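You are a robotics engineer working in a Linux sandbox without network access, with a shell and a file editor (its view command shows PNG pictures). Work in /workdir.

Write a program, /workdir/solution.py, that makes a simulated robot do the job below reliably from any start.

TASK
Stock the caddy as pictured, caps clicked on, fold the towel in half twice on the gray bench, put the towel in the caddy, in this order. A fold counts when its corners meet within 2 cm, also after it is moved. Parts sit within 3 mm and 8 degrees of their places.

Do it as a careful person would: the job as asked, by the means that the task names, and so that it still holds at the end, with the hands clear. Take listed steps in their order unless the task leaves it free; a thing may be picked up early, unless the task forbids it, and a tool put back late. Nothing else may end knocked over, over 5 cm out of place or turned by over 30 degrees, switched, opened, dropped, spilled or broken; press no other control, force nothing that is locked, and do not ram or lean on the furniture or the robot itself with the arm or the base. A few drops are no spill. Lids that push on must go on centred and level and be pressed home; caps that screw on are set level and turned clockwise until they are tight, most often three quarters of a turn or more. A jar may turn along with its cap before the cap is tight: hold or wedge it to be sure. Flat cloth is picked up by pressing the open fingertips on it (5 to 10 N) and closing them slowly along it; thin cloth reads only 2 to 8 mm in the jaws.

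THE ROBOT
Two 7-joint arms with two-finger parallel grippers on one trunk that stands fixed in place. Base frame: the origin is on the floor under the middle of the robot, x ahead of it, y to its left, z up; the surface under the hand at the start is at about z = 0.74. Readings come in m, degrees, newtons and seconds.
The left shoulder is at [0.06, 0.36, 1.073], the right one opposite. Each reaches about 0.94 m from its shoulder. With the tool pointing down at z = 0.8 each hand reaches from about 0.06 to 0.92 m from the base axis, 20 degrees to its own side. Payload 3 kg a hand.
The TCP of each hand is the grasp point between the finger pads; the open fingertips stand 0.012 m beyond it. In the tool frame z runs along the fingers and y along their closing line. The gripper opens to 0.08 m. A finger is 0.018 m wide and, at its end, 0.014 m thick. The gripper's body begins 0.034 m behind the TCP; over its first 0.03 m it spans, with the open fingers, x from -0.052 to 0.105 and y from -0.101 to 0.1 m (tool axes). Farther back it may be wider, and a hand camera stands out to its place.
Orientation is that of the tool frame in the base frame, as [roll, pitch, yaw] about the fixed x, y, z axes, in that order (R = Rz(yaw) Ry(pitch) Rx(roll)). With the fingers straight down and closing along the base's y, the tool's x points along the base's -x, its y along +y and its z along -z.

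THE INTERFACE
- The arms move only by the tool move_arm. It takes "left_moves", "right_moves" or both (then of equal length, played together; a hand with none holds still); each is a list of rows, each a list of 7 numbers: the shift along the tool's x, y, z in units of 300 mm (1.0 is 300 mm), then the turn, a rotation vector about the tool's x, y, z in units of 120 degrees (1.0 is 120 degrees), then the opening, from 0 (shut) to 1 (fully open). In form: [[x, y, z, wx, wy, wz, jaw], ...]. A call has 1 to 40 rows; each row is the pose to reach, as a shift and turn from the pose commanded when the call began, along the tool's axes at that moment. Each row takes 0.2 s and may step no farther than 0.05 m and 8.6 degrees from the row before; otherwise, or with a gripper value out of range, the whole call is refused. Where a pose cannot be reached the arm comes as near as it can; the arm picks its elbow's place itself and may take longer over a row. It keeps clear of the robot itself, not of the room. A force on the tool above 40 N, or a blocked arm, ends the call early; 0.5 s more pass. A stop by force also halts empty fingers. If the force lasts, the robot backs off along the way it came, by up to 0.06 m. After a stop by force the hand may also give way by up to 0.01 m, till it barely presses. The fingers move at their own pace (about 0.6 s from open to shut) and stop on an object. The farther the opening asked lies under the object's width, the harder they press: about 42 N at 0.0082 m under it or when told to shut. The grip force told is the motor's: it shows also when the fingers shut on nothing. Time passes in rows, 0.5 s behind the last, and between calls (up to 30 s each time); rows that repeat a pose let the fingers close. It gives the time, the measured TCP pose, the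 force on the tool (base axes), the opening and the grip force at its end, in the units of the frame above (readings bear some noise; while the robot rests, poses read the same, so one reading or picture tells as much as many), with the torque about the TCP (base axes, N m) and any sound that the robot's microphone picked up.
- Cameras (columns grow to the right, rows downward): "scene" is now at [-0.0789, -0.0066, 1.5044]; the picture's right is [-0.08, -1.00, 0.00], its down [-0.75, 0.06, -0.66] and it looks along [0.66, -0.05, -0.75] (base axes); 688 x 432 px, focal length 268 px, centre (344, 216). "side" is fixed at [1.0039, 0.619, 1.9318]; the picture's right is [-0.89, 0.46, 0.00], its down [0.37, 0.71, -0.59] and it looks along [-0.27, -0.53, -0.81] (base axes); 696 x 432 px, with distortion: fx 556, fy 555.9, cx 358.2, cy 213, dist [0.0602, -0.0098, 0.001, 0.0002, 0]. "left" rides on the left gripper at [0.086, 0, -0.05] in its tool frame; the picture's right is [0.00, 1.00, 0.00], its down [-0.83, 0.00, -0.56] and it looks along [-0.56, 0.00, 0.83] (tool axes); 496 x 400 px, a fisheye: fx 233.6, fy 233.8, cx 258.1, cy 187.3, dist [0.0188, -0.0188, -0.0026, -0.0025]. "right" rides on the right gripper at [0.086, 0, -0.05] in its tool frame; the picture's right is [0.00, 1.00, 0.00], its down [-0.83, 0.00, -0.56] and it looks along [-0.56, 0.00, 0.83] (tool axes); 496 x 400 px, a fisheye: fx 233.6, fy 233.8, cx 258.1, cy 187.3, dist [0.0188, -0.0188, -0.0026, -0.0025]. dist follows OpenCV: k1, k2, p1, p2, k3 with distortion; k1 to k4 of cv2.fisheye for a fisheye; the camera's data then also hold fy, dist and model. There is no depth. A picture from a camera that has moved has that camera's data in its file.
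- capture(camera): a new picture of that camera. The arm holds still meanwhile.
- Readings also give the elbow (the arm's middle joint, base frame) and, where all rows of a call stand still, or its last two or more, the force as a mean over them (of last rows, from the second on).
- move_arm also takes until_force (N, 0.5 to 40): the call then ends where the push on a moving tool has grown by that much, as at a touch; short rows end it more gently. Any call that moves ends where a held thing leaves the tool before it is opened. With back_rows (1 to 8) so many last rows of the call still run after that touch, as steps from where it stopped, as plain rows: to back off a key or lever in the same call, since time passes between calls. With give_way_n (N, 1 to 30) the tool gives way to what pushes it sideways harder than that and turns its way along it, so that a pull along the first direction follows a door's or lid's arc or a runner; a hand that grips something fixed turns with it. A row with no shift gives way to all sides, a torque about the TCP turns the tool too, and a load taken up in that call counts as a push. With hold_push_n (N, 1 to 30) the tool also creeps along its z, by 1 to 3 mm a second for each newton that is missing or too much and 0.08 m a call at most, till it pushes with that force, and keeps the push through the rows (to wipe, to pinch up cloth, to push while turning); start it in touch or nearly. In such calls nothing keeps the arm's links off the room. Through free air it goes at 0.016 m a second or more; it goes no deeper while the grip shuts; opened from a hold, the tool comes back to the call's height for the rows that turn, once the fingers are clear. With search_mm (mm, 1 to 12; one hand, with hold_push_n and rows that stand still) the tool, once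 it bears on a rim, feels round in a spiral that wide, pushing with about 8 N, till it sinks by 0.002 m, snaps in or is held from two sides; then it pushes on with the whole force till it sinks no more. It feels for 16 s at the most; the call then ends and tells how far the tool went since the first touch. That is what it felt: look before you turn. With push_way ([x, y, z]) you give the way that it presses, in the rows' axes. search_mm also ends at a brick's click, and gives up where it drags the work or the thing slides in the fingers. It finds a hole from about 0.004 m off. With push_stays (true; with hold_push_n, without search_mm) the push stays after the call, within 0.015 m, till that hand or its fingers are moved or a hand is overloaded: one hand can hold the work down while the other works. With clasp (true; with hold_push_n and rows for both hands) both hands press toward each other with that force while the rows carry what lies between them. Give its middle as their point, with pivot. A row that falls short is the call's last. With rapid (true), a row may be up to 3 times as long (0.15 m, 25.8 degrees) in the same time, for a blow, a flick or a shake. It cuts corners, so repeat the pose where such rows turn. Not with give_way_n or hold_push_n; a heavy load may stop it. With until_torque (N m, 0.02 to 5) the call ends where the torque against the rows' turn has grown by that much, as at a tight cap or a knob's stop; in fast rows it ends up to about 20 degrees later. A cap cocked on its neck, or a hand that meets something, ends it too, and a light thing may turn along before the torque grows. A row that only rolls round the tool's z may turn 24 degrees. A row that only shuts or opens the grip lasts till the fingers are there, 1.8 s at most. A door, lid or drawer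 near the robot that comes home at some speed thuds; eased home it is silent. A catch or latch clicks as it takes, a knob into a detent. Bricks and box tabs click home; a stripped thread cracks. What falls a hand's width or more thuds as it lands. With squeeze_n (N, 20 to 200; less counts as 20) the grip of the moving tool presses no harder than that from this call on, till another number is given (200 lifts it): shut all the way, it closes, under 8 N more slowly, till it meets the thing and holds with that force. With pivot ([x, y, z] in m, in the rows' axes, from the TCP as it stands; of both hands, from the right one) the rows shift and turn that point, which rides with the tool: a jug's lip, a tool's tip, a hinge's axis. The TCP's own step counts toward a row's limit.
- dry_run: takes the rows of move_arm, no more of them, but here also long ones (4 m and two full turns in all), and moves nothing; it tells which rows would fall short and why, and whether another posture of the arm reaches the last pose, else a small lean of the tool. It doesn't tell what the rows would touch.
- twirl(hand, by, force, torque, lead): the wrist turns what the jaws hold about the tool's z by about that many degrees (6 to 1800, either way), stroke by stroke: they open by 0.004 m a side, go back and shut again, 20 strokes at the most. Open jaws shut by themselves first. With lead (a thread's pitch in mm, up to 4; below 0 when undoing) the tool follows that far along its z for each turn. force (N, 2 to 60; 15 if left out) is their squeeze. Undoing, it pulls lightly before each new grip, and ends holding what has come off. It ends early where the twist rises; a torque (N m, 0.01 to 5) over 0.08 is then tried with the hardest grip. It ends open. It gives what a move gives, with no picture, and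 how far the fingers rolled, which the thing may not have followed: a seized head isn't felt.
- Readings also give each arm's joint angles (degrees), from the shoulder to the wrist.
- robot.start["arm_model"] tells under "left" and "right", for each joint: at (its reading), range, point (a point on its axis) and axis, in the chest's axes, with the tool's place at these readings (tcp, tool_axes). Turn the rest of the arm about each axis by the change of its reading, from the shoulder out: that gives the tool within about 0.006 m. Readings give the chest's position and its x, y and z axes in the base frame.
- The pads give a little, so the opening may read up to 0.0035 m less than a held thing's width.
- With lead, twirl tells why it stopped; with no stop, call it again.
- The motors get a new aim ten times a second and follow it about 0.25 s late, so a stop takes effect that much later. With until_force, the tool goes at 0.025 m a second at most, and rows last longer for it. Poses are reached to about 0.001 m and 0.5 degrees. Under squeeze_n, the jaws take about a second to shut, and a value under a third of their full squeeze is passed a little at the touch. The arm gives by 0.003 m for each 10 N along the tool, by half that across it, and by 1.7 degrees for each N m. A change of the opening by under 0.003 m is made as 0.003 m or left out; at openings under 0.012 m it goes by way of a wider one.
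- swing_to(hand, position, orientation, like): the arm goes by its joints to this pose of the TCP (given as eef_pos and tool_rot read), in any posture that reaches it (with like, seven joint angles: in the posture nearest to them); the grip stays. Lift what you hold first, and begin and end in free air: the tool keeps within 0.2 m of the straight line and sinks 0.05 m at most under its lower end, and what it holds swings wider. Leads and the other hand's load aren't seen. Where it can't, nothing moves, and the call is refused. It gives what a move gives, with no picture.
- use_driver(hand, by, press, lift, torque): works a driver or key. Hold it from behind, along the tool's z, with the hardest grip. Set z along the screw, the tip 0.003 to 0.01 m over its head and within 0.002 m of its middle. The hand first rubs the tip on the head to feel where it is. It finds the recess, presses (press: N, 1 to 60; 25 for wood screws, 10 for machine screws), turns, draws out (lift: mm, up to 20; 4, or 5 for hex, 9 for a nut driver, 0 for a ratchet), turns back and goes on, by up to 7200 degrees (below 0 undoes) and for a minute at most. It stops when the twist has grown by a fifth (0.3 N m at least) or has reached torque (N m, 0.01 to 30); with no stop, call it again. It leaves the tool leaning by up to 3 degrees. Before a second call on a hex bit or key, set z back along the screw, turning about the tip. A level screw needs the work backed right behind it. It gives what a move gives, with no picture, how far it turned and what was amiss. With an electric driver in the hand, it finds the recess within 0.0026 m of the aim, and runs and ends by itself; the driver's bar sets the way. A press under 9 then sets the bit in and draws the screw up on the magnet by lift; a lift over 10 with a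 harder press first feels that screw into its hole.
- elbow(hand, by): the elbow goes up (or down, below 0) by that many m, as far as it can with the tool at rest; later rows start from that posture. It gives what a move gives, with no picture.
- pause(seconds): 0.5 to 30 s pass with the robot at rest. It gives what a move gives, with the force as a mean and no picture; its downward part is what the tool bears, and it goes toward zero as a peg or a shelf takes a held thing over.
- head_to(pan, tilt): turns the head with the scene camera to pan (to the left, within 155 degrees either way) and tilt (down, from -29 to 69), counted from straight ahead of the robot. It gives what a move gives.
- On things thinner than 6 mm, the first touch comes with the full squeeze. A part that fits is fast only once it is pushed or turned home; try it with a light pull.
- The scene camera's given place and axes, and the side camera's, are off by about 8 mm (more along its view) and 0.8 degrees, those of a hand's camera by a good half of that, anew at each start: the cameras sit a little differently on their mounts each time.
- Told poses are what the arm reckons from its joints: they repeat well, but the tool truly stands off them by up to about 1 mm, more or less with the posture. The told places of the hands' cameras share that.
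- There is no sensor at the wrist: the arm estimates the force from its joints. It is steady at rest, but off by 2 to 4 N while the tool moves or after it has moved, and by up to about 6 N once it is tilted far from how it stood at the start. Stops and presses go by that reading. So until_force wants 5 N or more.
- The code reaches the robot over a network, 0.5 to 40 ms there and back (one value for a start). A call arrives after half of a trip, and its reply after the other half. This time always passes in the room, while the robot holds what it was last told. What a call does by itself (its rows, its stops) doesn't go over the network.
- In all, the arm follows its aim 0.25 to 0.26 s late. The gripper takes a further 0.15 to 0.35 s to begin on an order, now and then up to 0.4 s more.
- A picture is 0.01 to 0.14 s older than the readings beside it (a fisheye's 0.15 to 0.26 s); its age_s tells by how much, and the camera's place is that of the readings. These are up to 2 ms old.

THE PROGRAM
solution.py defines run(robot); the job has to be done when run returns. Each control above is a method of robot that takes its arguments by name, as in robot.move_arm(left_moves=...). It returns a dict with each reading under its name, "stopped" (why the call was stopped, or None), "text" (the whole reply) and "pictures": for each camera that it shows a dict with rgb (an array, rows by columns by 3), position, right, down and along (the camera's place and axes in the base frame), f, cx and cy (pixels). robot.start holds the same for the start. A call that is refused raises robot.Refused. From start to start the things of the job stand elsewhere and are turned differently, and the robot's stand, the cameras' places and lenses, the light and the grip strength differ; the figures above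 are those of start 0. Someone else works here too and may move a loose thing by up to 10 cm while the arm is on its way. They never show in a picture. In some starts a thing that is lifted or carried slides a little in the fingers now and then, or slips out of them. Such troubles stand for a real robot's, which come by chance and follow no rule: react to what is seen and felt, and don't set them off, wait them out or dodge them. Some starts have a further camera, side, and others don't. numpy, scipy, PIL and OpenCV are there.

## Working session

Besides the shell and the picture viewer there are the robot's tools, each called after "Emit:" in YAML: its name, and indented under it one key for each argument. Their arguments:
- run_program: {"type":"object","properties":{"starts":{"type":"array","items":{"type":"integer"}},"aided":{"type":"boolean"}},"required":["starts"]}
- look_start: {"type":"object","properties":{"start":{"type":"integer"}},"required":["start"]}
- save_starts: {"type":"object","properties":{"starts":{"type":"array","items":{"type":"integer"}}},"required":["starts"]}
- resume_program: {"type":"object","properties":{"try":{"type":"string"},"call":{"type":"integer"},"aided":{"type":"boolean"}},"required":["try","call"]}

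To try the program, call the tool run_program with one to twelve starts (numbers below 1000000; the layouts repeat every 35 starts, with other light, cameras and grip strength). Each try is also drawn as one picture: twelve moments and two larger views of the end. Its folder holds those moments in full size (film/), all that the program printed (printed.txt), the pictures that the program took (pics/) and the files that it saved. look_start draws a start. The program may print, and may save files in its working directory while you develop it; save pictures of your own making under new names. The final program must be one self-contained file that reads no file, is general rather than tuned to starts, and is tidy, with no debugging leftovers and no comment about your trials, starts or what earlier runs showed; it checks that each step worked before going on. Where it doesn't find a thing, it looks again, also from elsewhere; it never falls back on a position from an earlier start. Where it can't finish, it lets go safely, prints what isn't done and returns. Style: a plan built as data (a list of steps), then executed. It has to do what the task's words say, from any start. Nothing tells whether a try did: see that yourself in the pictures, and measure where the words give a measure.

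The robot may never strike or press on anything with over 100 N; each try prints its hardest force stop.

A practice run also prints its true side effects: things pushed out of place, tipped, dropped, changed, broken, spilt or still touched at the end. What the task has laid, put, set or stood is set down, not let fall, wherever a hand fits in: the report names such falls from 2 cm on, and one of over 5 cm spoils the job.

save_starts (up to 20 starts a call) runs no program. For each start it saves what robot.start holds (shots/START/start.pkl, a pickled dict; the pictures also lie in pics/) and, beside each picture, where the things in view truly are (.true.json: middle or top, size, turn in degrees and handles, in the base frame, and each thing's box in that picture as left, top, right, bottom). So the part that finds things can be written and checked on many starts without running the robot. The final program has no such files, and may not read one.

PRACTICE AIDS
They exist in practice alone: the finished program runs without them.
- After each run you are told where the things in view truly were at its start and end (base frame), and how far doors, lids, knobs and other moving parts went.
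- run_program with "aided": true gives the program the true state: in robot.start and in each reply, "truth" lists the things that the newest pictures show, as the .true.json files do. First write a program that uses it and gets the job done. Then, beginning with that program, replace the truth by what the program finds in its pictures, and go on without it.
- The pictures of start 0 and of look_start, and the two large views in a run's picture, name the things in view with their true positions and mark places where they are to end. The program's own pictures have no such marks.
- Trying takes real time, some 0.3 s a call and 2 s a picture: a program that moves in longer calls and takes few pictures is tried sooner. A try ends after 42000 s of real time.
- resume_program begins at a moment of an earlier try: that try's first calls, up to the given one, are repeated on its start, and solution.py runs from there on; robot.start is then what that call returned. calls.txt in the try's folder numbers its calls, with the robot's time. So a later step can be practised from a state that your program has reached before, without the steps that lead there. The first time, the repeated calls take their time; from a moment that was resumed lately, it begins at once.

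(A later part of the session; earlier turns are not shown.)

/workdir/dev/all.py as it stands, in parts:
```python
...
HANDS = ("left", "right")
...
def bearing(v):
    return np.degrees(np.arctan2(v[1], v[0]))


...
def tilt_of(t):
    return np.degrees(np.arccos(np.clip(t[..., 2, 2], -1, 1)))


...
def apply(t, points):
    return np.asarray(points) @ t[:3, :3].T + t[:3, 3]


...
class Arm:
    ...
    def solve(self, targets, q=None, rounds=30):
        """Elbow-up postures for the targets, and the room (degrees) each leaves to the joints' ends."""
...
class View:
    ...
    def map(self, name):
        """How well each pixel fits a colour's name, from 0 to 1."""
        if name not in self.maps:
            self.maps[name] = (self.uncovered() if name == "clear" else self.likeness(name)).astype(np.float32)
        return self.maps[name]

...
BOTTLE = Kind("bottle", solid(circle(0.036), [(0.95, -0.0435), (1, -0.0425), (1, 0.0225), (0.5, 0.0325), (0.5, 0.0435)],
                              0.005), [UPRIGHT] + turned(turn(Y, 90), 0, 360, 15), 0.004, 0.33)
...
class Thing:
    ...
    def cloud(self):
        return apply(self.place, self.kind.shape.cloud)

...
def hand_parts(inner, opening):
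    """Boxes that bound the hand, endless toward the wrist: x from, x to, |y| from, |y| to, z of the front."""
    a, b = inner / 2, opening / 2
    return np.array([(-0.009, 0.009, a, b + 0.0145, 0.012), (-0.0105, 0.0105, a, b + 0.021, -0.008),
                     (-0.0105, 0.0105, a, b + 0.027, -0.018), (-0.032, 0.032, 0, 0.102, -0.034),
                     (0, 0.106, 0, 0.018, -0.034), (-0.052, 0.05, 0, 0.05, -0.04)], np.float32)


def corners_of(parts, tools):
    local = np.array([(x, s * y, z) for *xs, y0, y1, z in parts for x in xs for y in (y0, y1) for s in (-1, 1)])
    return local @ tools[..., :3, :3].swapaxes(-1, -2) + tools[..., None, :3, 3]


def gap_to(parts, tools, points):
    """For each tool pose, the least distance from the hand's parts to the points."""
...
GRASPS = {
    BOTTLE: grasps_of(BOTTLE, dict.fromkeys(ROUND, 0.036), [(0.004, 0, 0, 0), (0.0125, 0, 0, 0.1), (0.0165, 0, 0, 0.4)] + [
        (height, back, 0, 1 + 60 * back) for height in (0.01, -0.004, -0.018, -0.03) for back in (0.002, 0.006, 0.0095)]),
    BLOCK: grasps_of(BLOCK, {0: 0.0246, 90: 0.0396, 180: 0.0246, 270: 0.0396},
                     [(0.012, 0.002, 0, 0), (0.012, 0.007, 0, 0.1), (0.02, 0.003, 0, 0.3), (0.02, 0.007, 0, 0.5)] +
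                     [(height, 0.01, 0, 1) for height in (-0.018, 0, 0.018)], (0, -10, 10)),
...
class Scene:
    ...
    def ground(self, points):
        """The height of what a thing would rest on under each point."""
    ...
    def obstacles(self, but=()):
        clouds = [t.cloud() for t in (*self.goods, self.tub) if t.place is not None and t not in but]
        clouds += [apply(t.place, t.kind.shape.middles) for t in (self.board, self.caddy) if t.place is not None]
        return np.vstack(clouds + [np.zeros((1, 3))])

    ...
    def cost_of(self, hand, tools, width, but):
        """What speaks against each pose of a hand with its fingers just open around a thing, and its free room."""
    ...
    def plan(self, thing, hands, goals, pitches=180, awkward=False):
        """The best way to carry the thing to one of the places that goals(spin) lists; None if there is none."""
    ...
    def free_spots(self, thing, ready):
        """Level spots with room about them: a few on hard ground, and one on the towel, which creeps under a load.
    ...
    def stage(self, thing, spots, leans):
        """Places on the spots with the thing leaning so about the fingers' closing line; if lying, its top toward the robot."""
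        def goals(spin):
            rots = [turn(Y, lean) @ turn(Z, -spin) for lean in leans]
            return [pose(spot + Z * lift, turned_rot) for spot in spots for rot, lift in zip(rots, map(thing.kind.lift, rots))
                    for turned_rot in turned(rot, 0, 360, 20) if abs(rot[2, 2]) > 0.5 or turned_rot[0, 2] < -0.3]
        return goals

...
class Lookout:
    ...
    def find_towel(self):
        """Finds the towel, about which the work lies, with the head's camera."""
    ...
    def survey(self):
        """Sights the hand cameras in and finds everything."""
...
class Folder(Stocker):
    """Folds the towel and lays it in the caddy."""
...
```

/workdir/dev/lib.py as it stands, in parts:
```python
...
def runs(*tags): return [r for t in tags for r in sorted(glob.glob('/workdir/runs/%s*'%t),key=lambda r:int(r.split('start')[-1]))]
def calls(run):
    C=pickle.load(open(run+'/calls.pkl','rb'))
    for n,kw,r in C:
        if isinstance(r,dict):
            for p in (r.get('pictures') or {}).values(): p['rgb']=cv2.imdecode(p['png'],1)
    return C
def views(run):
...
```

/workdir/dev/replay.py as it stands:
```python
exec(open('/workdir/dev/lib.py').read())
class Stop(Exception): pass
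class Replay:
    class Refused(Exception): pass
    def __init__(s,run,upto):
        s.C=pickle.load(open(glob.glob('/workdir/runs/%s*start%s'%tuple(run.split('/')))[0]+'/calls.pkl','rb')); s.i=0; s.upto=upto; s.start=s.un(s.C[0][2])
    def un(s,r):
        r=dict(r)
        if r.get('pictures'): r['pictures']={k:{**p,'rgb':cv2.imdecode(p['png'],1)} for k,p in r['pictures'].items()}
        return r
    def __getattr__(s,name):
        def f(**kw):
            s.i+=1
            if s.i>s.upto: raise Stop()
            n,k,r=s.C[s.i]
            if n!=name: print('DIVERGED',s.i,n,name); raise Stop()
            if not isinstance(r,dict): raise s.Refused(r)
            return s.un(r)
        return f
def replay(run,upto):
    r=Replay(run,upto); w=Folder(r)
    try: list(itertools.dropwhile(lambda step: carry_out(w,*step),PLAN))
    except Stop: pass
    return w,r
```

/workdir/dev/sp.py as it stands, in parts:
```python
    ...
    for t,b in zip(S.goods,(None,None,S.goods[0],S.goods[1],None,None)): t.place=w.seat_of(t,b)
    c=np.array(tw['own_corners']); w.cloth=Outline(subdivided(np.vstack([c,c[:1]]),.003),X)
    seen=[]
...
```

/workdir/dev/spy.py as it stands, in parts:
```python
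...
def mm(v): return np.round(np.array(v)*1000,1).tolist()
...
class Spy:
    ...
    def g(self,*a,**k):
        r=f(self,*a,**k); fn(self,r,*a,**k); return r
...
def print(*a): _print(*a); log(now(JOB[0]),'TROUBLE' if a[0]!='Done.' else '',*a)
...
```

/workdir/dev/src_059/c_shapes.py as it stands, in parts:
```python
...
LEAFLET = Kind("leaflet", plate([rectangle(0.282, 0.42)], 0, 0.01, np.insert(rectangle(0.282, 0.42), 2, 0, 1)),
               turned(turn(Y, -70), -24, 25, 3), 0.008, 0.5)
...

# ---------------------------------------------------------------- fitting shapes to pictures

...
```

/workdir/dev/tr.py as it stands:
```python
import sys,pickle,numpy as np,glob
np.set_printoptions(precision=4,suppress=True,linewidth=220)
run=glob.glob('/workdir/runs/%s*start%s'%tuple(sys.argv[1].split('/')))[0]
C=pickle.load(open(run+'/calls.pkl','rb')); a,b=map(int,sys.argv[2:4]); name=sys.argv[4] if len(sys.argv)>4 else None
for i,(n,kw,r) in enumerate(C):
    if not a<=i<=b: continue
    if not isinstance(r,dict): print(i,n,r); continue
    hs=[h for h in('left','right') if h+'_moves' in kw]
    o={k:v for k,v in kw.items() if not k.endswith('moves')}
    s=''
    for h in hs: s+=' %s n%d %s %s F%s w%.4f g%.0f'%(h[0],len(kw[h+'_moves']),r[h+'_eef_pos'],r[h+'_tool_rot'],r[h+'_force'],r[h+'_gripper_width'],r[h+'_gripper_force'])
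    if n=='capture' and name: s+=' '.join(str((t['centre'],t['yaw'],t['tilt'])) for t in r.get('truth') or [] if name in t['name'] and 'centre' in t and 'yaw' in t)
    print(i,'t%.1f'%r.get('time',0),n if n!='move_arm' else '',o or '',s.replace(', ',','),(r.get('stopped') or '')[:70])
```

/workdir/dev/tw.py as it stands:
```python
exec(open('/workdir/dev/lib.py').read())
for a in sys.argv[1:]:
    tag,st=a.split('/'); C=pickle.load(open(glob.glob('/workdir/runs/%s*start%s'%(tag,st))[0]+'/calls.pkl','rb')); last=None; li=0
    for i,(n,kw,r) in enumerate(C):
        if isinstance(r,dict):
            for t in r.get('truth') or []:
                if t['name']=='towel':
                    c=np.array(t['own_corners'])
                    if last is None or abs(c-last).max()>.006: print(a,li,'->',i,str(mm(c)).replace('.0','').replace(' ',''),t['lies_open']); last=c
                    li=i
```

View /workdir/dev/a.png

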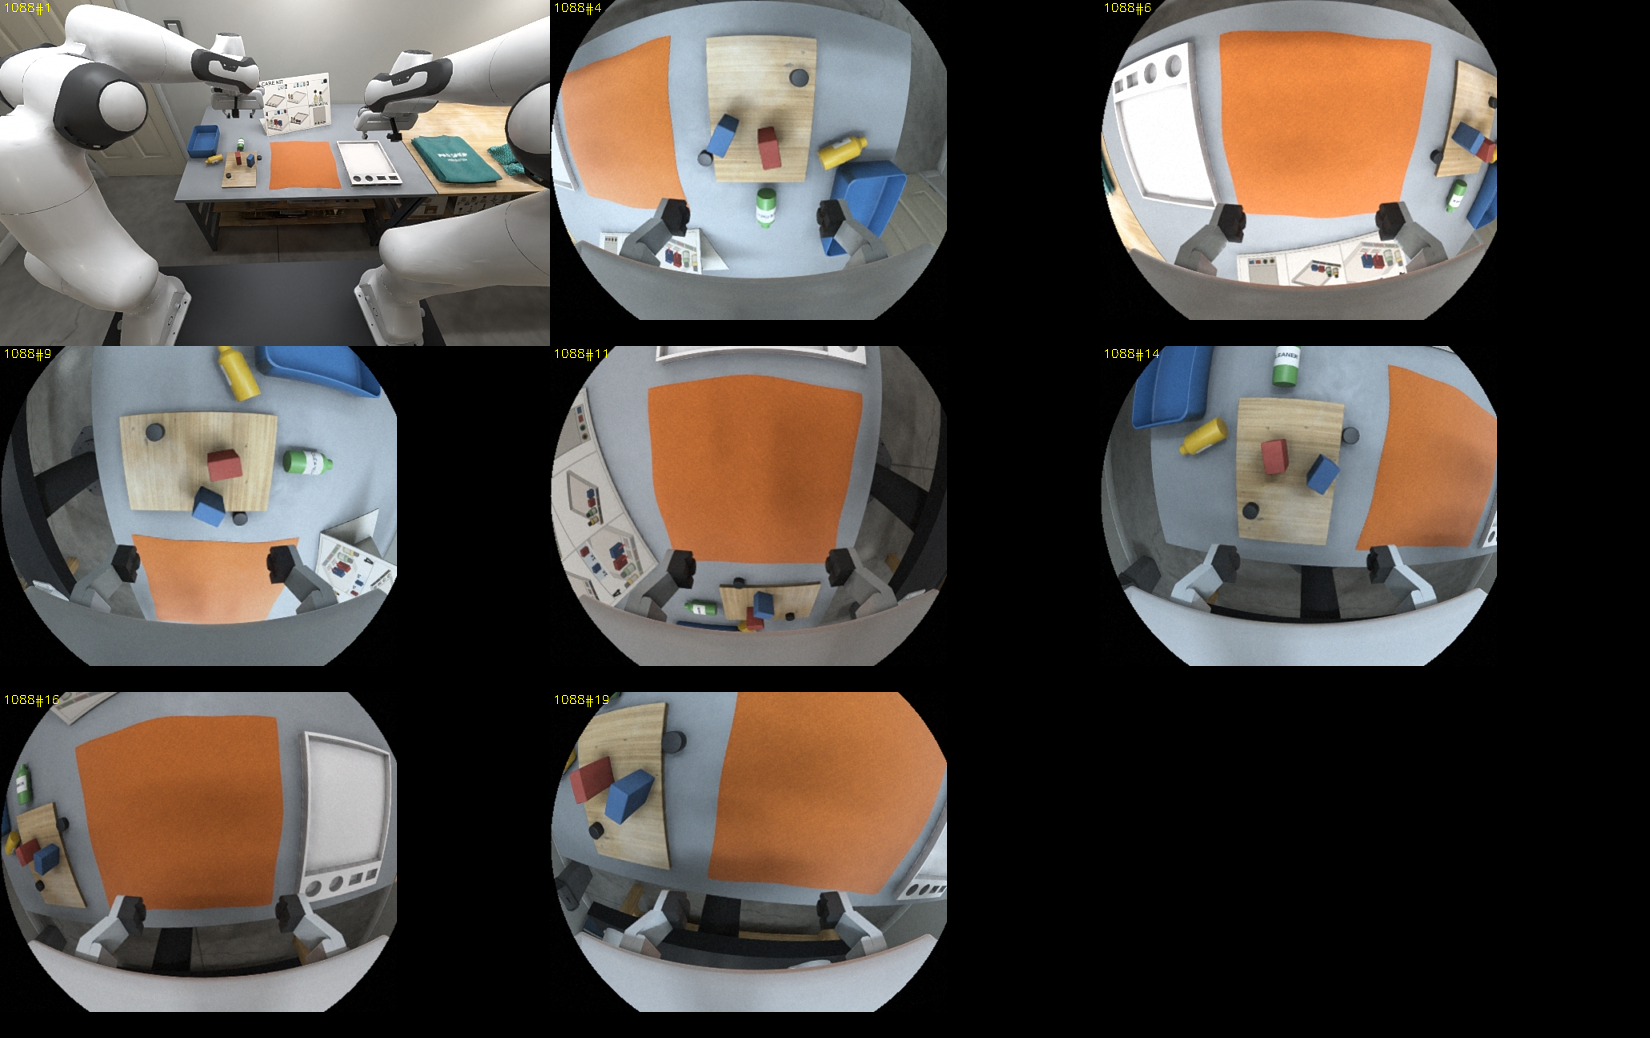

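```bash
cd /workdir && cat > /tmp/t.py <<'E'
exec(open('/workdir/dev/replay.py').read())
r=Replay('062/1088',31); w=Folder(r); w.find_towel(); w.survey(); S=w.scene
th=S.goods[0]; print(th.place, S.tub.place, S.middle, S.leaflet.place)
grasps, reaches, widths, spins, pitch, extra = GRASPS[BOTTLE]
tools=th.place@reaches
each=np.flatnonzero((tilt_of(tools)>120)&(abs(tools[:,2,1])<.3)&(extra<1))
T=tools[each]; parts=hand_parts(.036,.044); c=corners_of(parts,T); g=(c[...,2]-S.ground(c)).min(1)
room,q=S.room('left',T); gap=gap_to(parts,T,S.obstacles([th])); cost=S.cost_of('left',T,.036,[th])[0]
print(len(each),'finite',np.isfinite(cost).sum())
for k in np.argsort(cost)[:6]: print(pitch[each[k]],spins[each[k]],extra[each[k]],'lean %.0f'%(180-tilt_of(T[k])),'ground %.1f room %.0f gap %.1f cost %.1f'%(g[k]*1000,room[k],gap[k]*1000,cost[k]))
for ready,lean in((True,0),(False,90)):
    print(S.free_spots(th,ready))
    for aw in False,True:
        for spots in filter(len,S.free_spots(th,ready)):
            c=S.plan(th,HANDS,S.stage(th,spots,[lean] if lean==0 else [90,-90]),awkward=aw); print(ready,aw,c and (c.hand,c.goal[:3,3]))
E
python3 /tmp/t.py; grep -E "PLAN" runs/059_start3/log.txt | head -4
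```

```text
[[-0.     -0.9047 -0.426   0.6819]
 [ 0.     -0.426   0.9047  0.2909]
 [-1.      0.     -0.      0.758 ]
 [ 0.      0.      0.      1.    ]] [[ 0.9997 -0.0238  0.0002  0.8161]
 [ 0.0238  0.9997  0.0001  0.3587]
 [-0.0002 -0.0001  1.      0.77  ]
 [ 0.      0.      0.      1.    ]] [ 0.6701 -0.1738  0.74  ] [[ 0.3366 -0.2812 -0.8987  0.995 ]
 [ 0.0907  0.9596 -0.2663 -0.1768]
 [ 0.9373  0.0081  0.3485  0.873 ]
 [ 0.      0.      0.      1.    ]]
255 finite 0
-105 0 0.0 lean 15 ground -56.0 room -18 gap 0.0 cost inf
-105 15 0.0 lean 21 ground -65.0 room -5 gap 0.0 cost inf
-105 345 0.0 lean 21 ground -46.1 room -41 gap 0.0 cost inf
-105 0 0.1 lean 15 ground -56.0 room -18 gap 0.0 cost inf
-105 345 0.1 lean 21 ground -46.1 room -41 gap 0.0 cost inf
-100 0 0.0 lean 10 ground -55.5 room -14 gap 0.0 cost inf
([array([0.5501, 0.1062, 0.7516])], [array([ 0.5701, -0.0538,  0.7403])])
True False None
True False None
True True None
True True None
([], [array([ 0.5701, -0.0538,  0.7403])])
False False None
False True None
#31 t32 PLAN polish bottle left set_down lean 18>10 goal tilt 90 open 8 at [-9.0, 2.4, -31.6]
#52 t79 PLAN polish bottle left set_down lean 20>70 goal tilt 0 open 22 at [0.0, 0.0, 4.0]
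#72 t114 PLAN polish bottle right LAST lean 0>0 goal tilt 0 open 22 at [0.0, 0.0, 12.5]
#95 t157 PLAN cleaner bottle left set_down lean 0>0 goal tilt 90 open 22 at [0.0, 0.0, 4.0]
```

```bash
cd /workdir && cat > /tmp/t.py <<'E'
exec(open('/workdir/dev/replay.py').read())
r=Replay('062/1088',31); w=Folder(r); w.find_towel(); w.survey(); S=w.scene
pickle.dump(S,open('/tmp/S1088.pkl','wb')) if 0 else 0
th=S.goods[0]; print(S.tub.cloud().max(0),S.tub.cloud().min(0))
grasps, reaches, widths, spins, pitch, extra = GRASPS[BOTTLE]
tools=th.place@reaches
each=np.flatnonzero((tilt_of(tools)>120)&(abs(tools[:,2,1])<.3))
T=tools[each]; parts=hand_parts(.036,.044); c=corners_of(parts,T); g=(c[...,2]-S.ground(c)).min(1)
room,q=S.room('left',T); room0=S.arms['left'].solve(T)[1]; gap=gap_to(parts,T,S.obstacles([th])); cost=S.cost_of('left',T,.036,[th])[0]
print(len(each),'finite',np.isfinite(cost).sum())
for k in np.argsort(-gap)[:25]: print(pitch[each[k]],spins[each[k]],extra[each[k]],mm(grasps[each[k]][:3,3]),'lean %.0f roll %.0f'%(180-tilt_of(T[k]),np.degrees(T[k][2,1])),'ground %.1f room %.0f/%.0f gap %.1f cost %.1f'%(g[k]*1000,room[k],room0[k],gap[k]*1000,cost[k]))
E
python3 /tmp/t.py; grep -n "TUB\b" src/c_shapes.py; sed -n 1,75p src/c_shapes.py
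```

```text
[0.9267 0.4303 0.8001] [0.7054 0.2872 0.74  ]
1473 finite 0
100 165 1.3599999999999999 [-5.7, 1.5, -31.0] lean 18 roll 15 ground -36.8 room 49/57 gap 2.2 cost inf
-100 345 1.3599999999999999 [-5.7, 1.5, -31.0] lean 18 roll -15 ground -36.8 room -38/-38 gap 2.2 cost inf
-100 345 1.5699999999999998 [-9.0, 2.4, -31.6] lean 18 roll -15 ground 4.7 room -38/-38 gap 2.2 cost inf
100 165 1.5699999999999998 [-9.0, 2.4, -31.6] lean 18 roll 15 ground 4.7 room 50/57 gap 2.2 cost inf
95 165 1.3599999999999999 [-5.8, 1.5, -30.5] lean 16 roll 15 ground -37.6 room 52/56 gap 1.3 cost inf
-95 345 1.3599999999999999 [-5.8, 1.5, -30.5] lean 16 roll -15 ground -37.6 room -35/-35 gap 1.3 cost inf
-95 345 1.5699999999999998 [-9.1, 2.4, -30.8] lean 16 roll -15 ground -2.0 room -35/-35 gap 1.3 cost inf
95 165 1.5699999999999998 [-9.1, 2.4, -30.8] lean 16 roll 15 ground -2.0 room 53/56 gap 1.3 cost inf
90 165 1.5699999999999998 [-9.2, 2.5, -30.0] lean 15 roll 15 ground -14.0 room 49/49 gap 0.7 cost inf
-90 345 1.5699999999999998 [-9.2, 2.5, -30.0] lean 15 roll -15 ground -14.0 room -29/-29 gap 0.7 cost inf
-90 345 1.3599999999999999 [-5.8, 1.6, -30.0] lean 15 roll -15 ground -38.4 room -29/-29 gap 0.7 cost inf
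90 165 1.3599999999999999 [-5.8, 1.6, -30.0] lean 15 roll 15 ground -38.4 room 49/49 gap 0.7 cost inf
100 165 1.12 [-1.9, 0.5, -30.3] lean 18 roll 15 ground -40.6 room 47/56 gap 0.6 cost inf
-100 345 1.12 [-1.9, 0.5, -30.3] lean 18 roll -15 ground -40.6 room -38/-38 gap 0.6 cost inf
-90 345 1.12 [-1.9, 0.5, -30.0] lean 15 roll -15 ground -42.3 room -29/-29 gap 0.1 cost inf
90 165 1.12 [-1.9, 0.5, -30.0] lean 15 roll 15 ground -42.3 room 49/49 gap 0.1 cost inf
-95 345 1.12 [-1.9, 0.5, -30.2] lean 16 roll -15 ground -41.5 room -35/-35 gap 0.1 cost inf
95 165 1.12 [-1.9, 0.5, -30.2] lean 16 roll 15 ground -41.5 room 50/55 gap 0.1 cost inf
145 165 1.12 [-1.1, 0.3, -31.6] lean 56 roll 15 ground -31.0 room 17/33 gap 0.0 cost inf
145 180 1.12 [-1.1, 0.0, -31.6] lean 55 roll 0 ground -40.4 room 16/24 gap 0.0 cost inf
145 195 1.12 [-1.1, -0.3, -31.6] lean 56 roll -15 ground -49.9 room -4/-4 gap 0.0 cost inf
145 165 1.3599999999999999 [-3.3, 0.9, -34.9] lean 56 roll 15 ground -28.8 room 17/33 gap 0.0 cost inf
145 180 1.3599999999999999 [-3.4, 0.0, -34.9] lean 55 roll 0 ground -38.1 room 16/23 gap 0.0 cost inf
145 195 1.3599999999999999 [-3.3, -0.9, -34.9] lean 56 roll -15 ground -47.7 room -7/-7 gap 0.0 cost inf
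145 165 1.5699999999999998 [-5.3, 1.4, -37.8] lean 56 roll 15 ground -21.2 room 18/33 gap 0.0 cost inf
103:TUB = Kind("tub", solid(rectangle(0.218, 0.138), [(0.93, -0.03), (1, 0.03)], 0.01), turned(UPRIGHT, -90, 90, 10), 0.012, 0.35)


# ---------------------------------------------------------------- shapes

def subdivided(line, step):
    line = np.asarray(line, float)
    return np.vstack([np.linspace(a, b, int(np.ceil(norm(b - a) / step)), endpoint=False)
                      for a, b in zip(line, line[1:])] + [line[-1]])


def circle(diameter, sides=32):
    return np.array([heading(a)[:2] for a in np.linspace(0, 360, sides + 1)]) * diameter / 2


def rectangle(x, y):
    return np.array([(1, -1), (1, 1), (-1, 1), (-1, -1), (1, -1)]) * [x / 2, y / 2]


class Shape:
    """Short pieces of edge, each with the normals of the faces that meet there, and a cloud of surface points."""

    def __init__(self, starts, ends, first, second, outward, cloud):
        self.middles, self.pieces = (starts + ends) / 2, ends - starts
        self.first, self.second, self.outward, self.cloud = first, second, outward, cloud
        self.creases = np.zeros(len(starts), bool)

    def hollowed(self, diameter, z):
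        """Adds the mouth of a hollow in the lower end, and makes the sharp edges count within the outline, too."""
        ring = np.insert(circle(diameter, 24), 2, z, 1)
        middles, below = (ring[1:] + ring[:-1]) / 2, np.tile(-Z, (24, 1))
        self.creases = np.r_[np.sum(self.first * self.second, 1) < 0.5, np.ones(24, bool)]
        self.middles, self.pieces = np.vstack([self.middles, middles]), np.vstack([self.pieces, np.diff(ring, axis=0)])
        self.first, self.second = np.vstack([self.first, below]), np.vstack([self.second, below])
        self.outward = np.vstack([self.outward, middles * (1, 1, 0)])
        return self

    def rim(self, place, eye, creases=True):
        """Middles, pieces and outward directions of the edges that show from the eye."""
        sight = unit(apply(inverse(place), eye) - self.middles)
        first, second = np.sum(self.first * sight, 1), np.sum(self.second * sight, 1)
        on = (first * second < 0) | (self.creases & creases & (np.minimum(first, second) > 0.15))
        out = unit(np.cross(self.pieces[on], sight[on]))
        out *= np.sign(np.sum(out * self.outward[on], 1))[:, None]
        return apply(place, self.middles[on]), self.pieces[on] @ place[:3, :3].T, out @ place[:3, :3].T


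def solid(section, profile, step):
    """A closed section, scaled along z by a profile of (scale, z) from the bottom to the top."""
    size = norm(section).max()
    profile = subdivided(np.array([(0, profile[0][1]), *profile, (0, profile[-1][1])]) * [size, 1], step)
    section = subdivided(section, step)[:-1] / size
    grid = np.concatenate(np.broadcast_arrays(profile[:, None, :1] * section, profile[:, None, 1:]), 2)[..., :3]
    beside = np.roll(grid, -1, 1)
    faces = unit(np.cross(beside[1:] - grid[:-1], grid[1:] - beside[:-1]))
    starts, ends, first, second = (np.vstack([a.reshape(-1, 3), b.reshape(-1, 3)]) for a, b in (
        (beside[1:-1], grid[:-1]), (grid[1:-1], grid[1:]), (faces[:-1], np.roll(faces, 1, 1)), (faces[1:], faces)))
    convex = np.sum(np.cross(first, second) * unit(ends - starts), 1) > 0.01
    points = grid.reshape(-1, 3)
    cloud = points[np.unique(np.round(points / step), axis=0, return_index=True)[1]]
    return Shape(*(a[convex] for a in (starts, ends, first, second, first + second)), cloud)


def plate(loops, z, step, cloud):
    """The edges of a level face; it lies to the left of each loop."""
    lines = [np.insert(subdivided(loop, step), 2, z, 1) for loop in loops]
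    starts, ends = np.vstack([line[:-1] for line in lines]), np.vstack([line[1:] for line in lines])
    up = np.tile(Z, (len(starts), 1))
    return Shape(starts, ends, up, -up, np.cross(ends - starts, Z), cloud)


def turned(rot, first, last, step):
    return [turn(Z, yaw) @ rot for yaw in np.arange(first, last, step)]


@dataclasses.dataclass(eq=False)
```

```bash
cd /workdir && python3 dev/tr.py 062/1098 322 385 | cut -c1-250 | grep -v -E "pause|capture"; python3 dev/tw.py 062/1098 | tail -22 | cut -c1-200
```

```text
323 t578.5    r n16 [0.4431,0.0056,0.9619] [-179.7,-21.8,-45.1] F[-0.4,1.4,-1.3] w0.0796 g0 
326 t583.5    r n17 [0.3815,-0.4999,1.0515] [179.8,-0.1,-120.0] F[1.2,1.1,-0.1] w0.0796 g0 
327 t587.9    l n17 [0.5056,0.1286,0.9008] [-176.8,18.0,125.4] F[1.8,1.8,0.9] w0.0580 g0 r n17 [0.6224,-0.0273,0.898] [176.8,-0.1,-55.0] F[1.0,-1.4,-0.4] w0.0576 g0 
330 t590.8    l n7 [0.5587,0.1057,0.7697] [-176.8,17.9,125.3] F[2.4,0.9,1.2] w0.0580 g0 r n7 [0.621,0.0302,0.7705] [176.9,-0.1,-55.0] F[0.3,-0.1,-0.9] w0.0576 g0 
331 t593.2  {'until_force': 5}  l n14 [0.5592,0.1055,0.7561] [-176.9,18.0,125.3] F[1.8,1.4,0.4] w0.0580 g0 stopped in row 9 (left hand): the force on the tool changed by as much
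332 t595.8  {'until_force': 5}  r n15 [0.6213,0.0296,0.7549] [176.9,-0.1,-55.1] F[-1.8,-0.2,0.2] w0.0576 g0 stopped in row 10 (right hand): the force on the tool changed by as mu
333 t599.5  {'hold_push_n': 10, 'squeeze_n': 200}  l n15 [0.5397,0.0885,0.7556] [-177.2,18.0,125.3] F[3.6,2.3,11.0] w0.0034 g37 r n15 [0.5995,0.0163,0.7549] [177.3,0.1,-55.2] F[0.5,2.0,9.3] w0.0033 g37 
334 t603.4    l n17 [0.398,-0.0124,0.8418] [173.9,18.2,123.9] F[6.6,-2.3,-0.9] w0.0033 g37 r n17 [0.4576,-0.0875,0.8395] [-174.3,-0.1,-55.0] F[-3.5,4.8,0.5] w0.0033 g37 
337 t606.4    l n7 [0.3442,-0.053,0.7723] [170.0,17.9,123.5] F[7.6,-4.3,-0.3] w0.0033 g37 r n7 [0.4048,-0.1278,0.7717] [-170.1,0.4,-54.7] F[-5.9,7.4,-1.3] w0.0033 g37 
338 t609.3    l n7 [0.3221,-0.0666,0.7714] [179.6,17.7,124.6] F[1.7,1.5,0.9] w0.0496 g0 r n7 [0.3874,-0.1454,0.7723] [-179.8,-0.5,-55.6] F[-1.3,-0.2,-0.4] w0.0502 g0 
339 t611.2    l n7 [0.283,-0.0955,0.7731] [-180.0,18.1,124.8] F[2.4,2.8,0.2] w0.0496 g0 r n7 [0.3446,-0.1702,0.7641] [179.9,-0.1,-55.1] F[1.7,2.0,-2.2] w0.0502 g0 
340 t613.7    l n10 [0.4125,0.0573,0.9001] [-179.8,18.1,125.2] F[2.9,1.6,0.8] w0.0496 g0 r n10 [0.5319,-0.1006,0.9001] [-179.9,0.2,-55.1] F[-1.5,-1.0,-1.8] w0.0502 g0 
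341 t617.4    l n14 [0.3808,0.4989,1.053] [179.9,0.0,119.8] F[1.7,-0.2,-0.8] w0.0796 g0 
342 t621.2    r n14 [0.4198,-0.027,0.9612] [-179.8,-22.2,-135.0] F[-1.0,0.6,-0.5] w0.0800 g0 
345 t626.1    r n16 [0.3643,-0.0263,0.9618] [-180.0,-22.0,-44.8] F[1.0,-0.5,-1.4] w0.0800 g0 
348 t630.5    r n11 [0.4324,-0.0879,0.7847] [-180.0,0.1,-44.1] F[0.5,0.3,1.0] w0.0000 g24 
349 t634.0    r n15 [0.3561,-0.1673,0.7844] [-180.0,0.1,-44.2] F[-0.6,1.2,-0.3] w0.0000 g24 
350 t639.5    r n25 [0.3567,-0.1683,0.7852] [179.9,0.1,-44.1] F[-0.7,-0.3,-1.8] w0.0000 g24 
351 t641.1    r n5 [0.3693,-0.1667,0.7852] [-179.8,-0.3,-44.2] F[-0.5,-0.3,-1.4] w0.0000 g24 
352 t644.9  {'until_force': 5}  r n22 [0.3695,-0.1659,0.7576] [-179.8,-0.2,-44.1] F[-1.4,-0.3,2.0] w0.0000 g25 stopped in row 16 (right hand): the force on the tool changed by as mu
353 t646.4  {'hold_push_n': 10}  r n5 [0.3696,-0.1661,0.7566] [-179.5,-0.2,-44.2] F[-1.4,-2.3,11.1] w0.0000 g24 
354 t647.5    r n3 [0.3698,-0.1661,0.8127] [-179.8,-0.2,-44.2] F[0.4,0.3,0.9] w0.0000 g25 
355 t650.5    r n12 [0.4023,-0.4527,0.9583] [179.9,-10.1,-90.0] F[-0.7,-0.1,-2.4] w0.0800 g0 
358 t655.6    r n17 [0.4012,-0.4508,0.9582] [179.8,-10.2,-180.0] F[-0.3,-2.7,-0.3] w0.0800 g0 
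361 t665.3    r n36 [0.3693,-0.0668,0.7882] [-179.8,-0.1,30.1] F[-3.0,0.4,1.1] w0.0800 g0 
362 t668.8  {'until_force': 5}  r n24 [0.3691,-0.067,0.7639] [-179.7,-0.1,30.1] F[1.6,-0.1,0.2] w0.0800 g0 stopped in row 15 (right hand): the force on the tool changed by as mu
363 t670.4  {'until_force': 5}  r n11 [0.3698,-0.0669,0.7573] [-179.9,-0.1,30.1] F[-1.0,1.2,2.7] w0.0800 g0 stopped in row 5 (right hand): the force on the tool changed by as muc
364 t671.5  {'hold_push_n': 5.5}  r n3 [0.3696,-0.0667,0.7565] [179.9,-0.2,30.0] F[-1.1,1.0,5.1] w0.0800 g0 
365 t675.9  {'hold_push_n': 5.5}  r n37 [0.4235,-0.127,0.7564] [179.7,-0.2,115.8] F[1.1,-0.3,3.8] w0.0800 g0 
366 t676.5    r n5 [0.4234,-0.1274,0.7562] [179.7,-0.2,115.7] F[-1.3,1.5,2.9] w0.0800 g0 
367 t677.4    r n39 [0.4233,-0.1271,0.7591] [179.8,-0.1,115.8] F[-0.6,-0.3,0.1] w0.0800 g0 
368 t678.1    r n9 [0.4232,-0.1266,0.7631] [179.8,-0.1,115.8] F[-0.2,-0.4,-0.7] w0.0800 g0 
369 t679.5 swing_to {'hand': 'right', 'position': [0.508724321239135, -0.16234477722540072, 0.97], 'like': [26.299584020373853, 9.056193117778433, -0.003518180462843586, 120.04756031476936, -7.259017695081009, 71.9693303423629, -15.170135961467114], 
370 t680.5    r n17 [0.4193,-0.1389,0.7724] [-176.1,1.8,113.0] F[-0.7,-2.4,-0.1] w0.0800 g0 
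371 t682.4    r n7 [0.4189,-0.1392,0.9304] [-176.4,1.7,112.8] F[3.1,0.8,-0.9] w0.0800 g0 
372 t690.3    r n37 [0.381,-0.4995,1.0509] [179.9,-0.3,-120.0] F[0.6,-0.2,-1.6] w0.0800 g0 
373 t695.8 swing_to {'hand': 'right', 'position': [0.38, -0.5, 1.05], 'like': [-23.63028773651595, -34.6927813860483, -6.992625459599512e-05, 155.00857286863456, -0.004251621434349016, 59.6806744659167, -83.6285126923253], 'orientation': [-180.0, 0.0
374 t696.5    r n1 [0.3795,-0.5005,1.0502] [179.8,0.3,-119.7] F[-0.9,1.0,-1.8] w0.0800 g0 
375 t699.9    r n14 [0.5103,-0.1627,0.9605] [-179.7,-22.1,-135.2] F[0.3,-0.9,0.6] w0.0800 g0 
378 t704.8    r n16 [0.453,-0.1623,0.9611] [-179.8,-22.0,-45.1] F[-0.6,-1.6,-1.0] w0.0800 g0 
381 t710.8    r n22 [0.4539,-0.1343,0.9616] [-179.8,-22.3,179.9] F[-0.4,0.2,0.7] w0.0800 g0 
384 t715.7    r n16 [0.415,-0.0937,0.9603] [-179.7,-21.8,-90.2] F[0.9,-2.0,-1.5] w0.0800 g0 
062/1098 0 -> 0 [[293,59,741],[292,-283,741],[633,-293,741],[634,50,741]] 1.0
062/1098 309 -> 310 [[316,60,741],[314,-283,741],[612,-293,741],[611,51,741]] 0.9
062/1098 310 -> 311 [[452,58,766],[457,-283,767],[463,-289,766],[454,46,770]] 0.08
062/1098 311 -> 312 [[688,-25,761],[401,-210,762],[399,-223,765],[691,-45,771]] 0.1
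062/1098 312 -> 313 [[655,20,741],[373,-173,741],[368,-181,742],[648,17,743]] 0.51
062/1098 332 -> 333 [[613,-1,742],[371,-162,741],[366,-169,742],[616,-2,774]] 0.46
062/1098 333 -> 334 [[473,-104,827],[378,-164,741],[374,-172,742],[471,-108,859]] 0.29
062/1098 336 -> 337 [[421,-144,759],[380,-163,741],[376,-172,742],[418,-149,791]] 0.26
062/1098 337 -> 338 [[402,-154,773],[380,-164,741],[377,-173,742],[376,-173,778]] 0.26
062/1098 338 -> 339 [[371,-182,753],[380,-164,741],[377,-173,741],[373,-188,742]] 0.27
062/1098 351 -> 352 [[367,-185,744],[379,-165,740],[376,-174,741],[372,-188,741]] 0.28
062/1098 353 -> 354 [[368,-185,752],[379,-165,741],[376,-174,742],[372,-188,742]] 0.28
062/1098 364 -> 365 [[541,-134,751],[521,-123,741],[529,-127,742],[545,-131,742]] 0.27
062/1098 368 -> 369 [[530,-161,751],[513,-147,741],[520,-152,741],[534,-158,741]] 0.28
062/1098 398 -> 399 [[596,-180,751],[575,-173,741],[583,-176,741],[599,-178,741]] 0.27
062/1098 411 -> 412 [[593,-186,750],[573,-180,741],[579,-186,742],[592,-193,742]] 0.25
062/1098 412 -> 413 [[585,-385,755],[560,-376,747],[572,-390,747],[586,-394,747]] 0.24
062/1098 424 -> 425 [[561,-368,758],[536,-370,747],[552,-378,747],[566,-375,748]] 0.26
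```

```bash
cd /workdir && python3 dev/tr.py 062/1115 272 325 | cut -c1-250 | grep -v -E "pause|capture"; ls runs/062_start1115/film
```

```text
272 t507.6    l n1 [0.3797,0.4999,1.0499] [-179.7,0.2,120.3] F[0.4,-0.5,0.5] w0.0794 g0 
273 t510.0    r n9 [0.4779,0.0328,0.9611] [179.5,-21.8,-135.1] F[-0.1,-0.2,-1.2] w0.0794 g0 
276 t514.8    r n15 [0.422,0.0339,0.9613] [-180.0,-22.5,-44.9] F[0.4,0.8,0.4] w0.0794 g0 
279 t520.2    r n18 [0.3812,-0.4999,1.0491] [179.7,0.1,-120.2] F[0.7,0.2,-0.3] w0.0794 g0 
280 t526.0 swing_to {'hand': 'right', 'position': [0.38, -0.5, 1.05], 'like': [-23.656547000016666, -34.684422163335796, -0.00014677449513282373, 155.02399988879972, -0.004794825226577418, 59.66102379971945, -83.62459264481515], 'orientation': [-180.
281 t526.7    r n1 [0.3792,-0.5004,1.0498] [-179.9,0.0,-120.0] F[0.1,0.7,-0.3] w0.0794 g0 
282 t531.1    l n17 [0.4956,0.1572,0.9001] [-177.0,17.9,121.2] F[1.5,-1.6,-0.1] w0.0578 g0 r n17 [0.6037,-0.0072,0.9004] [176.9,0.0,-58.8] F[-1.0,0.0,0.2] w0.0578 g0 
285 t534.7    l n7 [0.5448,0.1381,0.8056] [-176.8,18.2,121.8] F[1.9,-0.1,0.4] w0.0578 g0 r n7 [0.608,0.0439,0.8052] [176.8,0.0,-59.0] F[-0.3,-0.4,-1.4] w0.0578 g0 stopped in row 7 (left hand): the arm was blocked (arm near the other 
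286 t536.2    l n5 [0.5436,0.1377,0.9312] [-176.9,18.2,121.7] F[0.9,-1.2,0.3] w0.0578 g0 
287 t537.8    r n5 [0.6078,0.0442,0.9304] [177.0,0.0,-58.9] F[0.5,1.4,-0.9] w0.0578 g0 
288 t541.6    l n14 [0.3802,0.4997,1.0501] [-179.9,0.3,119.9] F[0.2,-0.5,0.7] w0.0794 g0 
289 t545.5    r n14 [0.4706,0.0498,0.9613] [-179.9,-22.2,-135.3] F[0.7,-0.4,-1.0] w0.0794 g0 
292 t550.4    r n16 [0.414,0.049,0.9611] [180.0,-22.1,-44.7] F[-0.6,1.1,0.3] w0.0794 g0 
295 t555.5    r n17 [0.3787,-0.5005,1.0475] [179.9,0.3,-120.3] F[0.9,0.3,0.3] w0.0794 g0 
296 t556.9 swing_to {'hand': 'right', 'position': [0.38, -0.5, 1.05], 'like': [-23.656547000016666, -34.684422163335796, -0.00014677449513282373, 155.02399988879972, -0.004794825226577418, 59.66102379971945, -83.62459264481515], 'orientation': [-180.
297 t557.6    r n1 [0.38,-0.5001,1.0501] [-179.9,-0.2,-119.7] F[1.0,-0.4,-0.4] w0.0794 g0 
298 t561.8    l n17 [0.4951,0.1576,0.8989] [-176.8,17.7,121.7] F[0.8,-0.9,1.0] w0.0578 g0 r n17 [0.6038,-0.0085,0.8992] [177.1,-0.1,-58.9] F[0.0,0.0,0.7] w0.0578 g0 
301 t564.9    l n7 [0.5421,0.1396,0.8215] [-176.5,17.4,121.7] F[1.5,-1.3,-0.3] w0.0578 g0 r n7 [0.6099,0.0403,0.8216] [176.8,0.0,-59.0] F[0.2,0.4,-0.5] w0.0578 g0 stopped in row 6 (left hand): the arm was blocked (arm near the other 
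302 t566.4    l n5 [0.5414,0.1388,0.931] [-176.6,17.5,121.7] F[1.2,-1.3,-0.1] w0.0578 g0 
303 t568.0    r n5 [0.6093,0.0409,0.93] [177.0,0.0,-59.0] F[0.9,-0.1,-1.4] w0.0578 g0 
304 t571.8    l n14 [0.3794,0.5006,1.0505] [179.8,0.0,119.9] F[0.4,-1.0,-0.2] w0.0794 g0 
305 t575.6    r n14 [0.4703,0.0497,0.9614] [-179.9,-22.0,-135.1] F[0.7,-1.7,0.4] w0.0794 g0 
308 t580.6    r n16 [0.415,0.0495,0.9618] [-179.9,-22.0,-45.1] F[-0.1,1.1,0.5] w0.0794 g0 
311 t585.9    r n17 [0.3813,-0.5007,1.0504] [-180.0,-0.1,-119.7] F[-0.3,1.1,0.4] w0.0794 g0 
312 t587.2 swing_to {'hand': 'right', 'position': [0.38, -0.5, 1.05], 'like': [-23.656547000016666, -34.684422163335796, -0.00014677449513282373, 155.02399988879972, -0.004794825226577418, 59.66102379971945, -83.62459264481515], 'orientation': [-180.
313 t588.0    r n1 [0.3804,-0.5001,1.0497] [180.0,-0.1,-120.2] F[-0.6,0.8,1.5] w0.0794 g0 
314 t592.4    l n17 [0.495,0.155,0.9008] [-176.7,18.2,121.6] F[1.5,-2.0,-0.1] w0.0578 g0 r n17 [0.6001,-0.0072,0.9018] [177.3,0.0,-58.8] F[0.8,-0.5,0.3] w0.0578 g0 
317 t595.8    l n7 [0.5465,0.1285,0.7698] [-176.8,17.9,121.4] F[0.7,-1.9,0.9] w0.0578 g0 r n7 [0.6025,0.0494,0.7704] [177.0,0.1,-58.9] F[-0.8,-0.8,-0.5] w0.0578 g0 
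318 t598.1  {'until_force': 5}  l n14 [0.5468,0.1289,0.7566] [-176.9,17.9,121.5] F[0.4,-1.2,1.4] w0.0578 g0 stopped in row 9 (left hand): the force on the tool changed by as much
319 t600.9  {'until_force': 5}  r n14 [0.603,0.0491,0.7537] [177.1,0.1,-58.9] F[0.5,-0.8,0.1] w0.0578 g0 stopped in row 11 (right hand): the force on the tool changed by as mu
320 t604.4  {'hold_push_n': 10, 'squeeze_n': 200}  l n15 [0.5261,0.1128,0.7559] [-177.3,18.1,121.5] F[3.7,-1.5,10.1] w0.0053 g38 r n15 [0.5803,0.0362,0.7535] [177.6,0.0,-58.8] F[2.5,2.3,9.4] w0.0099 g37 
321 t608.4    l n17 [0.3799,0.0238,0.8405] [174.0,17.9,119.8] F[3.9,-5.2,0.9] w0.0046 g38 r n17 [0.4352,-0.0555,0.8399] [-174.2,0.1,-59.2] F[-2.2,3.8,-0.4] w0.0034 g12 
324 t611.7    l n8 [0.3114,-0.0212,0.772] [169.7,18.0,119.7] F[3.3,-4.7,1.6] w0.0046 g38 r n8 [0.3677,-0.1006,0.7726] [-170.3,0.1,-58.9] F[-2.4,4.6,1.1] w0.0034 g12 
325 t614.6    l n7 [0.2903,-0.0329,0.7715] [179.9,17.9,120.7] F[1.3,-0.9,1.0] w0.0498 g0 r n7 [0.3479,-0.114,0.7719] [-179.8,-0.1,-59.2] F[0.8,-0.5,-0.4] w0.0502 g0 
00_0s.png
01_32s.png
02_80s.png
03_144s.png
04_214s.png
05_295s.png
06_408s.png
07_545s.png
08_612s.png
09_648s.png
10_696s.png
11_755s.png
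```

```bash
cd /workdir && cat > dev/cache.py <<'E'
exec(open('/workdir/dev/replay.py').read())
from multiprocessing import Pool
best={}
for run in runs('058','059','060','061','062'):
    if os.path.exists(run+'/calls.pkl'): best[int(run.split('start')[-1])%35]=run
def one(k):
    run=best[k]; tag=run.split('/')[-1].replace('_start','/'); r=Replay(tag,40); w=Folder(r)
    try: w.find_towel()
    except Stop: pass
    V,C=views(run); W={h:[v for v in V if v.hand==h][:6] for h in HANDS}
    w.tour=lambda t:W; w.park=lambda h:0; w.survey(); S=w.scene
    tw=[t for t in C[0][2]['truth'] if t['name']=='towel'][0]
    st={k:v for k,v in r.start.items() if k!='pictures'}
    return k,dict(tag=tag,start=st,middle=S.middle,corners=np.array(tw['own_corners']),places={t.name:t.place for t in (S.towel,S.caddy,S.board,S.tub,S.leaflet,*S.goods)})
with Pool(2) as p: D=dict(p.map(one,sorted(best)))
pickle.dump(D,open('/workdir/dev/scenes.pkl','wb'))
for k,d in D.items():
    P=d['places']; m=d['middle']; L=P['leaflet']; s='-'
    if L is not None:
        pts=apply(L,LEAFLET.shape.middles); foot=pts[pts[:,2]<pts[:,2].min()+.006]; a,b=foot[foot[:,1].argmin()],foot[foot[:,1].argmax()]
        s='%s..%s'%(np.round((a-m)[:2]*1000).astype(int).tolist(),np.round((b-m)[:2]*1000).astype(int).tolist())
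    print(k,d['tag'],np.round(m[:2],2),'leaf',s,'board',P['board'] is not None and (np.round((P['board'][:2,3]-m[:2])*1000).astype(int).tolist(),round(bearing(P['board'][:3,0]))))
E
OMP_NUM_THREADS=1 python3 dev/cache.py; sed -n 88,112p src/c_shapes.py
```

```text
0 062/1085 [ 0.67 -0.12] leaf [253, -310]..[260, 110] board ([-69, 328], -8)
1 062/1086 [ 0.52 -0.22] leaf [361, -357]..[204, 28] board ([-44, 323], 0)
2 062/1087 [ 0.57 -0.17] leaf [261, -299]..[210, 113] board ([-43, 323], 0)
3 062/1088 [ 0.67 -0.17] leaf [338, -217]..[220, 181] board ([-44, 323], 0)
4 060/4 [ 0.57 -0.22] leaf [337, -301]..[228, 105] board ([-44, 323], 0)
5 060/5 [ 0.57 -0.17] leaf [316, -178]..[253, 232] board ([-55, 321], 2)
6 060/6 [ 0.52 -0.22] leaf [189, -132]..[323, 266] board ([-50, 324], 0)
7 061/1057 [ 0.62 -0.12] leaf [285, -266]..[267, 149] board ([-38, 328], 6)
8 062/1093 [ 0.47 -0.17] leaf [321, -153]..[189, 240] board ([-52, 328], 8)
9 060/9 [ 0.57 -0.17] leaf [268, -173]..[214, 239] board ([-43, 323], 0)
10 060/10 [ 0.57 -0.17] leaf [274, -182]..[234, 231] board ([-40, 324], -4)
11 060/11 [ 0.62 -0.12] leaf [226, -221]..[298, 187] board ([-43, 323], 0)
12 059/12 [ 0.52 -0.27] leaf [347, -197]..[223, 204] board ([-48, 332], 1)
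13 062/1098 [ 0.47 -0.12] leaf [219, -281]..[241, 133] board ([-43, 313], -7)
14 060/14 [ 0.57 -0.17] leaf [208, -250]..[251, 167] board ([-51, 348], -6)
15 060/15 [ 0.62 -0.12] leaf [331, -204]..[244, 202] board ([-43, 342], -4)
16 060/16 [ 0.52 -0.22] leaf [203, -288]..[281, 125] board ([-42, 318], 2)
17 060/17 [ 0.52 -0.12] leaf [307, -159]..[235, 250] board ([-43, 323], 0)
18 061/1068 [ 0.47 -0.12] leaf [250, -267]..[302, 144] board ([-43, 323], 0)
19 061/1069 [ 0.57 -0.22] leaf [298, -198]..[235, 213] board ([-45, 301], 19)
20 060/20 [ 0.57 -0.07] leaf [328, -270]..[239, 135] board ([-47, 317], -4)
21 061/1071 [ 0.52 -0.07] leaf [222, -229]..[273, 188] board ([-48, 331], 9)
22 062/1107 [ 0.47 -0.27] leaf [318, -220]..[255, 190] board ([-77, 332], 6)
23 059/23 [ 0.57 -0.27] leaf [309, -184]..[218, 221] board ([-58, 329], 5)
24 059/24 [ 0.52 -0.27] leaf [234, -244]..[329, 160] board ([-43, 323], 0)
25 062/1110 [ 0.57 -0.27] leaf [177, -171]..[299, 226] board ([-44, 323], 0)
26 061/1076 [ 0.57 -0.22] leaf [217, -198]..[291, 215] board ([-42, 324], 0)
27 061/1077 [ 0.57 -0.22] leaf [205, -160]..[326, 242] board ([-56, 326], -5)
28 059/28 [ 0.47 -0.17] leaf [237, -279]..[267, 135] board ([-47, 320], 0)
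29 062/1114 [ 0.67 -0.07] leaf [202, -278]..[329, 117] board ([-40, 335], 4)
30 062/1115 [ 0.52 -0.07] leaf [308, -312]..[172, 85] board ([-35, 327], 1)
31 061/1081 [ 0.52 -0.22] leaf [259, -334]..[270, 81] board ([-43, 323], 0)
32 061/1082 [ 0.47 -0.22] leaf [217, -286]..[325, 120] board ([-51, 332], -14)
33 062/1118 [ 0.47 -0.07] leaf [276, -201]..[187, 205] board ([-42, 328], 3)
34 062/1119 [ 0.67 -0.17] leaf [306, -244]..[191, 155] board ([-57, 324], 2)
UPRIGHT = np.eye(3)
BOARD_TOP = BENCH + 0.012
POCKETS = {"yellow": (-0.1225, 0.0885), "green": (-0.1225, 0.03), "red": (-0.1225, -0.03), "blue": (-0.1225, -0.0885)}
POCKET_DEPTH = 0.018
BAY, BAY_SIZE = np.array([0.029, 0.0, -0.006]), np.array([0.236, 0.224])

BOTTLE = Kind("bottle", solid(circle(0.036), [(0.95, -0.0435), (1, -0.0425), (1, 0.0225), (0.5, 0.0325), (0.5, 0.0435)],
                              0.005), [UPRIGHT] + turned(turn(Y, 90), 0, 360, 15), 0.004, 0.33)
BLOCK = Kind("block", solid(rectangle(0.0396, 0.0246), [(1, -0.0298), (1, 0.0298)], 0.004),
             [r for rot in (UPRIGHT, turn(X, 90), turn(Y, 90)) for r in turned(rot, 0, 180, 15)], 0.004, 0.55)
CAP = Kind("cap", solid(circle(0.026, 24), [(1, -0.008), (1, 0.008)], 0.004).hollowed(0.0185, -0.008),
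           [UPRIGHT] + turned(turn(Y, 90), 0, 180, 20) + turned(turn(Y, 35), 0, 360, 40), 0.003, 0.55)
BOARD = Kind("board", plate([rectangle(0.24, 0.16)], 0.006, 0.01,
                            solid(rectangle(0.24, 0.16), [(1, -0.006), (1, 0.006)], 0.006).cloud),
             turned(UPRIGHT, -90, 90, 6), 0.01, 0.45)
TUB = Kind("tub", solid(rectangle(0.218, 0.138), [(0.93, -0.03), (1, 0.03)], 0.01), turned(UPRIGHT, -90, 90, 10), 0.012, 0.35)
TOWEL = Kind("towel", plate([rectangle(0.342, 0.342)], 0.001, 0.01,
                            solid(rectangle(0.342, 0.342), [(1, -0.001), (1, 0.001)], 0.03).cloud),
             turned(UPRIGHT, -44, 45, 4), 0.01, 0.25)
LEAFLET = Kind("leaflet", plate([rectangle(0.282, 0.42)], 0, 0.01, np.insert(rectangle(0.282, 0.42), 2, 0, 1)),
               turned(turn(Y, -70), -24, 25, 3), 0.008, 0.5)
CADDY = Kind("caddy", plate([rectangle(0.31, 0.24)] + [
    (circle(0.038) if colour in ("yellow", "green") else rectangle(0.0268, 0.0419))[::-1] + at
    for colour, at in POCKETS.items()], 0.012, 0.004,
    solid(rectangle(0.31, 0.24), [(1, -0.012), (1, 0.012)], 0.01).cloud), turned(UPRIGHT, -30, 31, 4), 0.006, 0.6)
```

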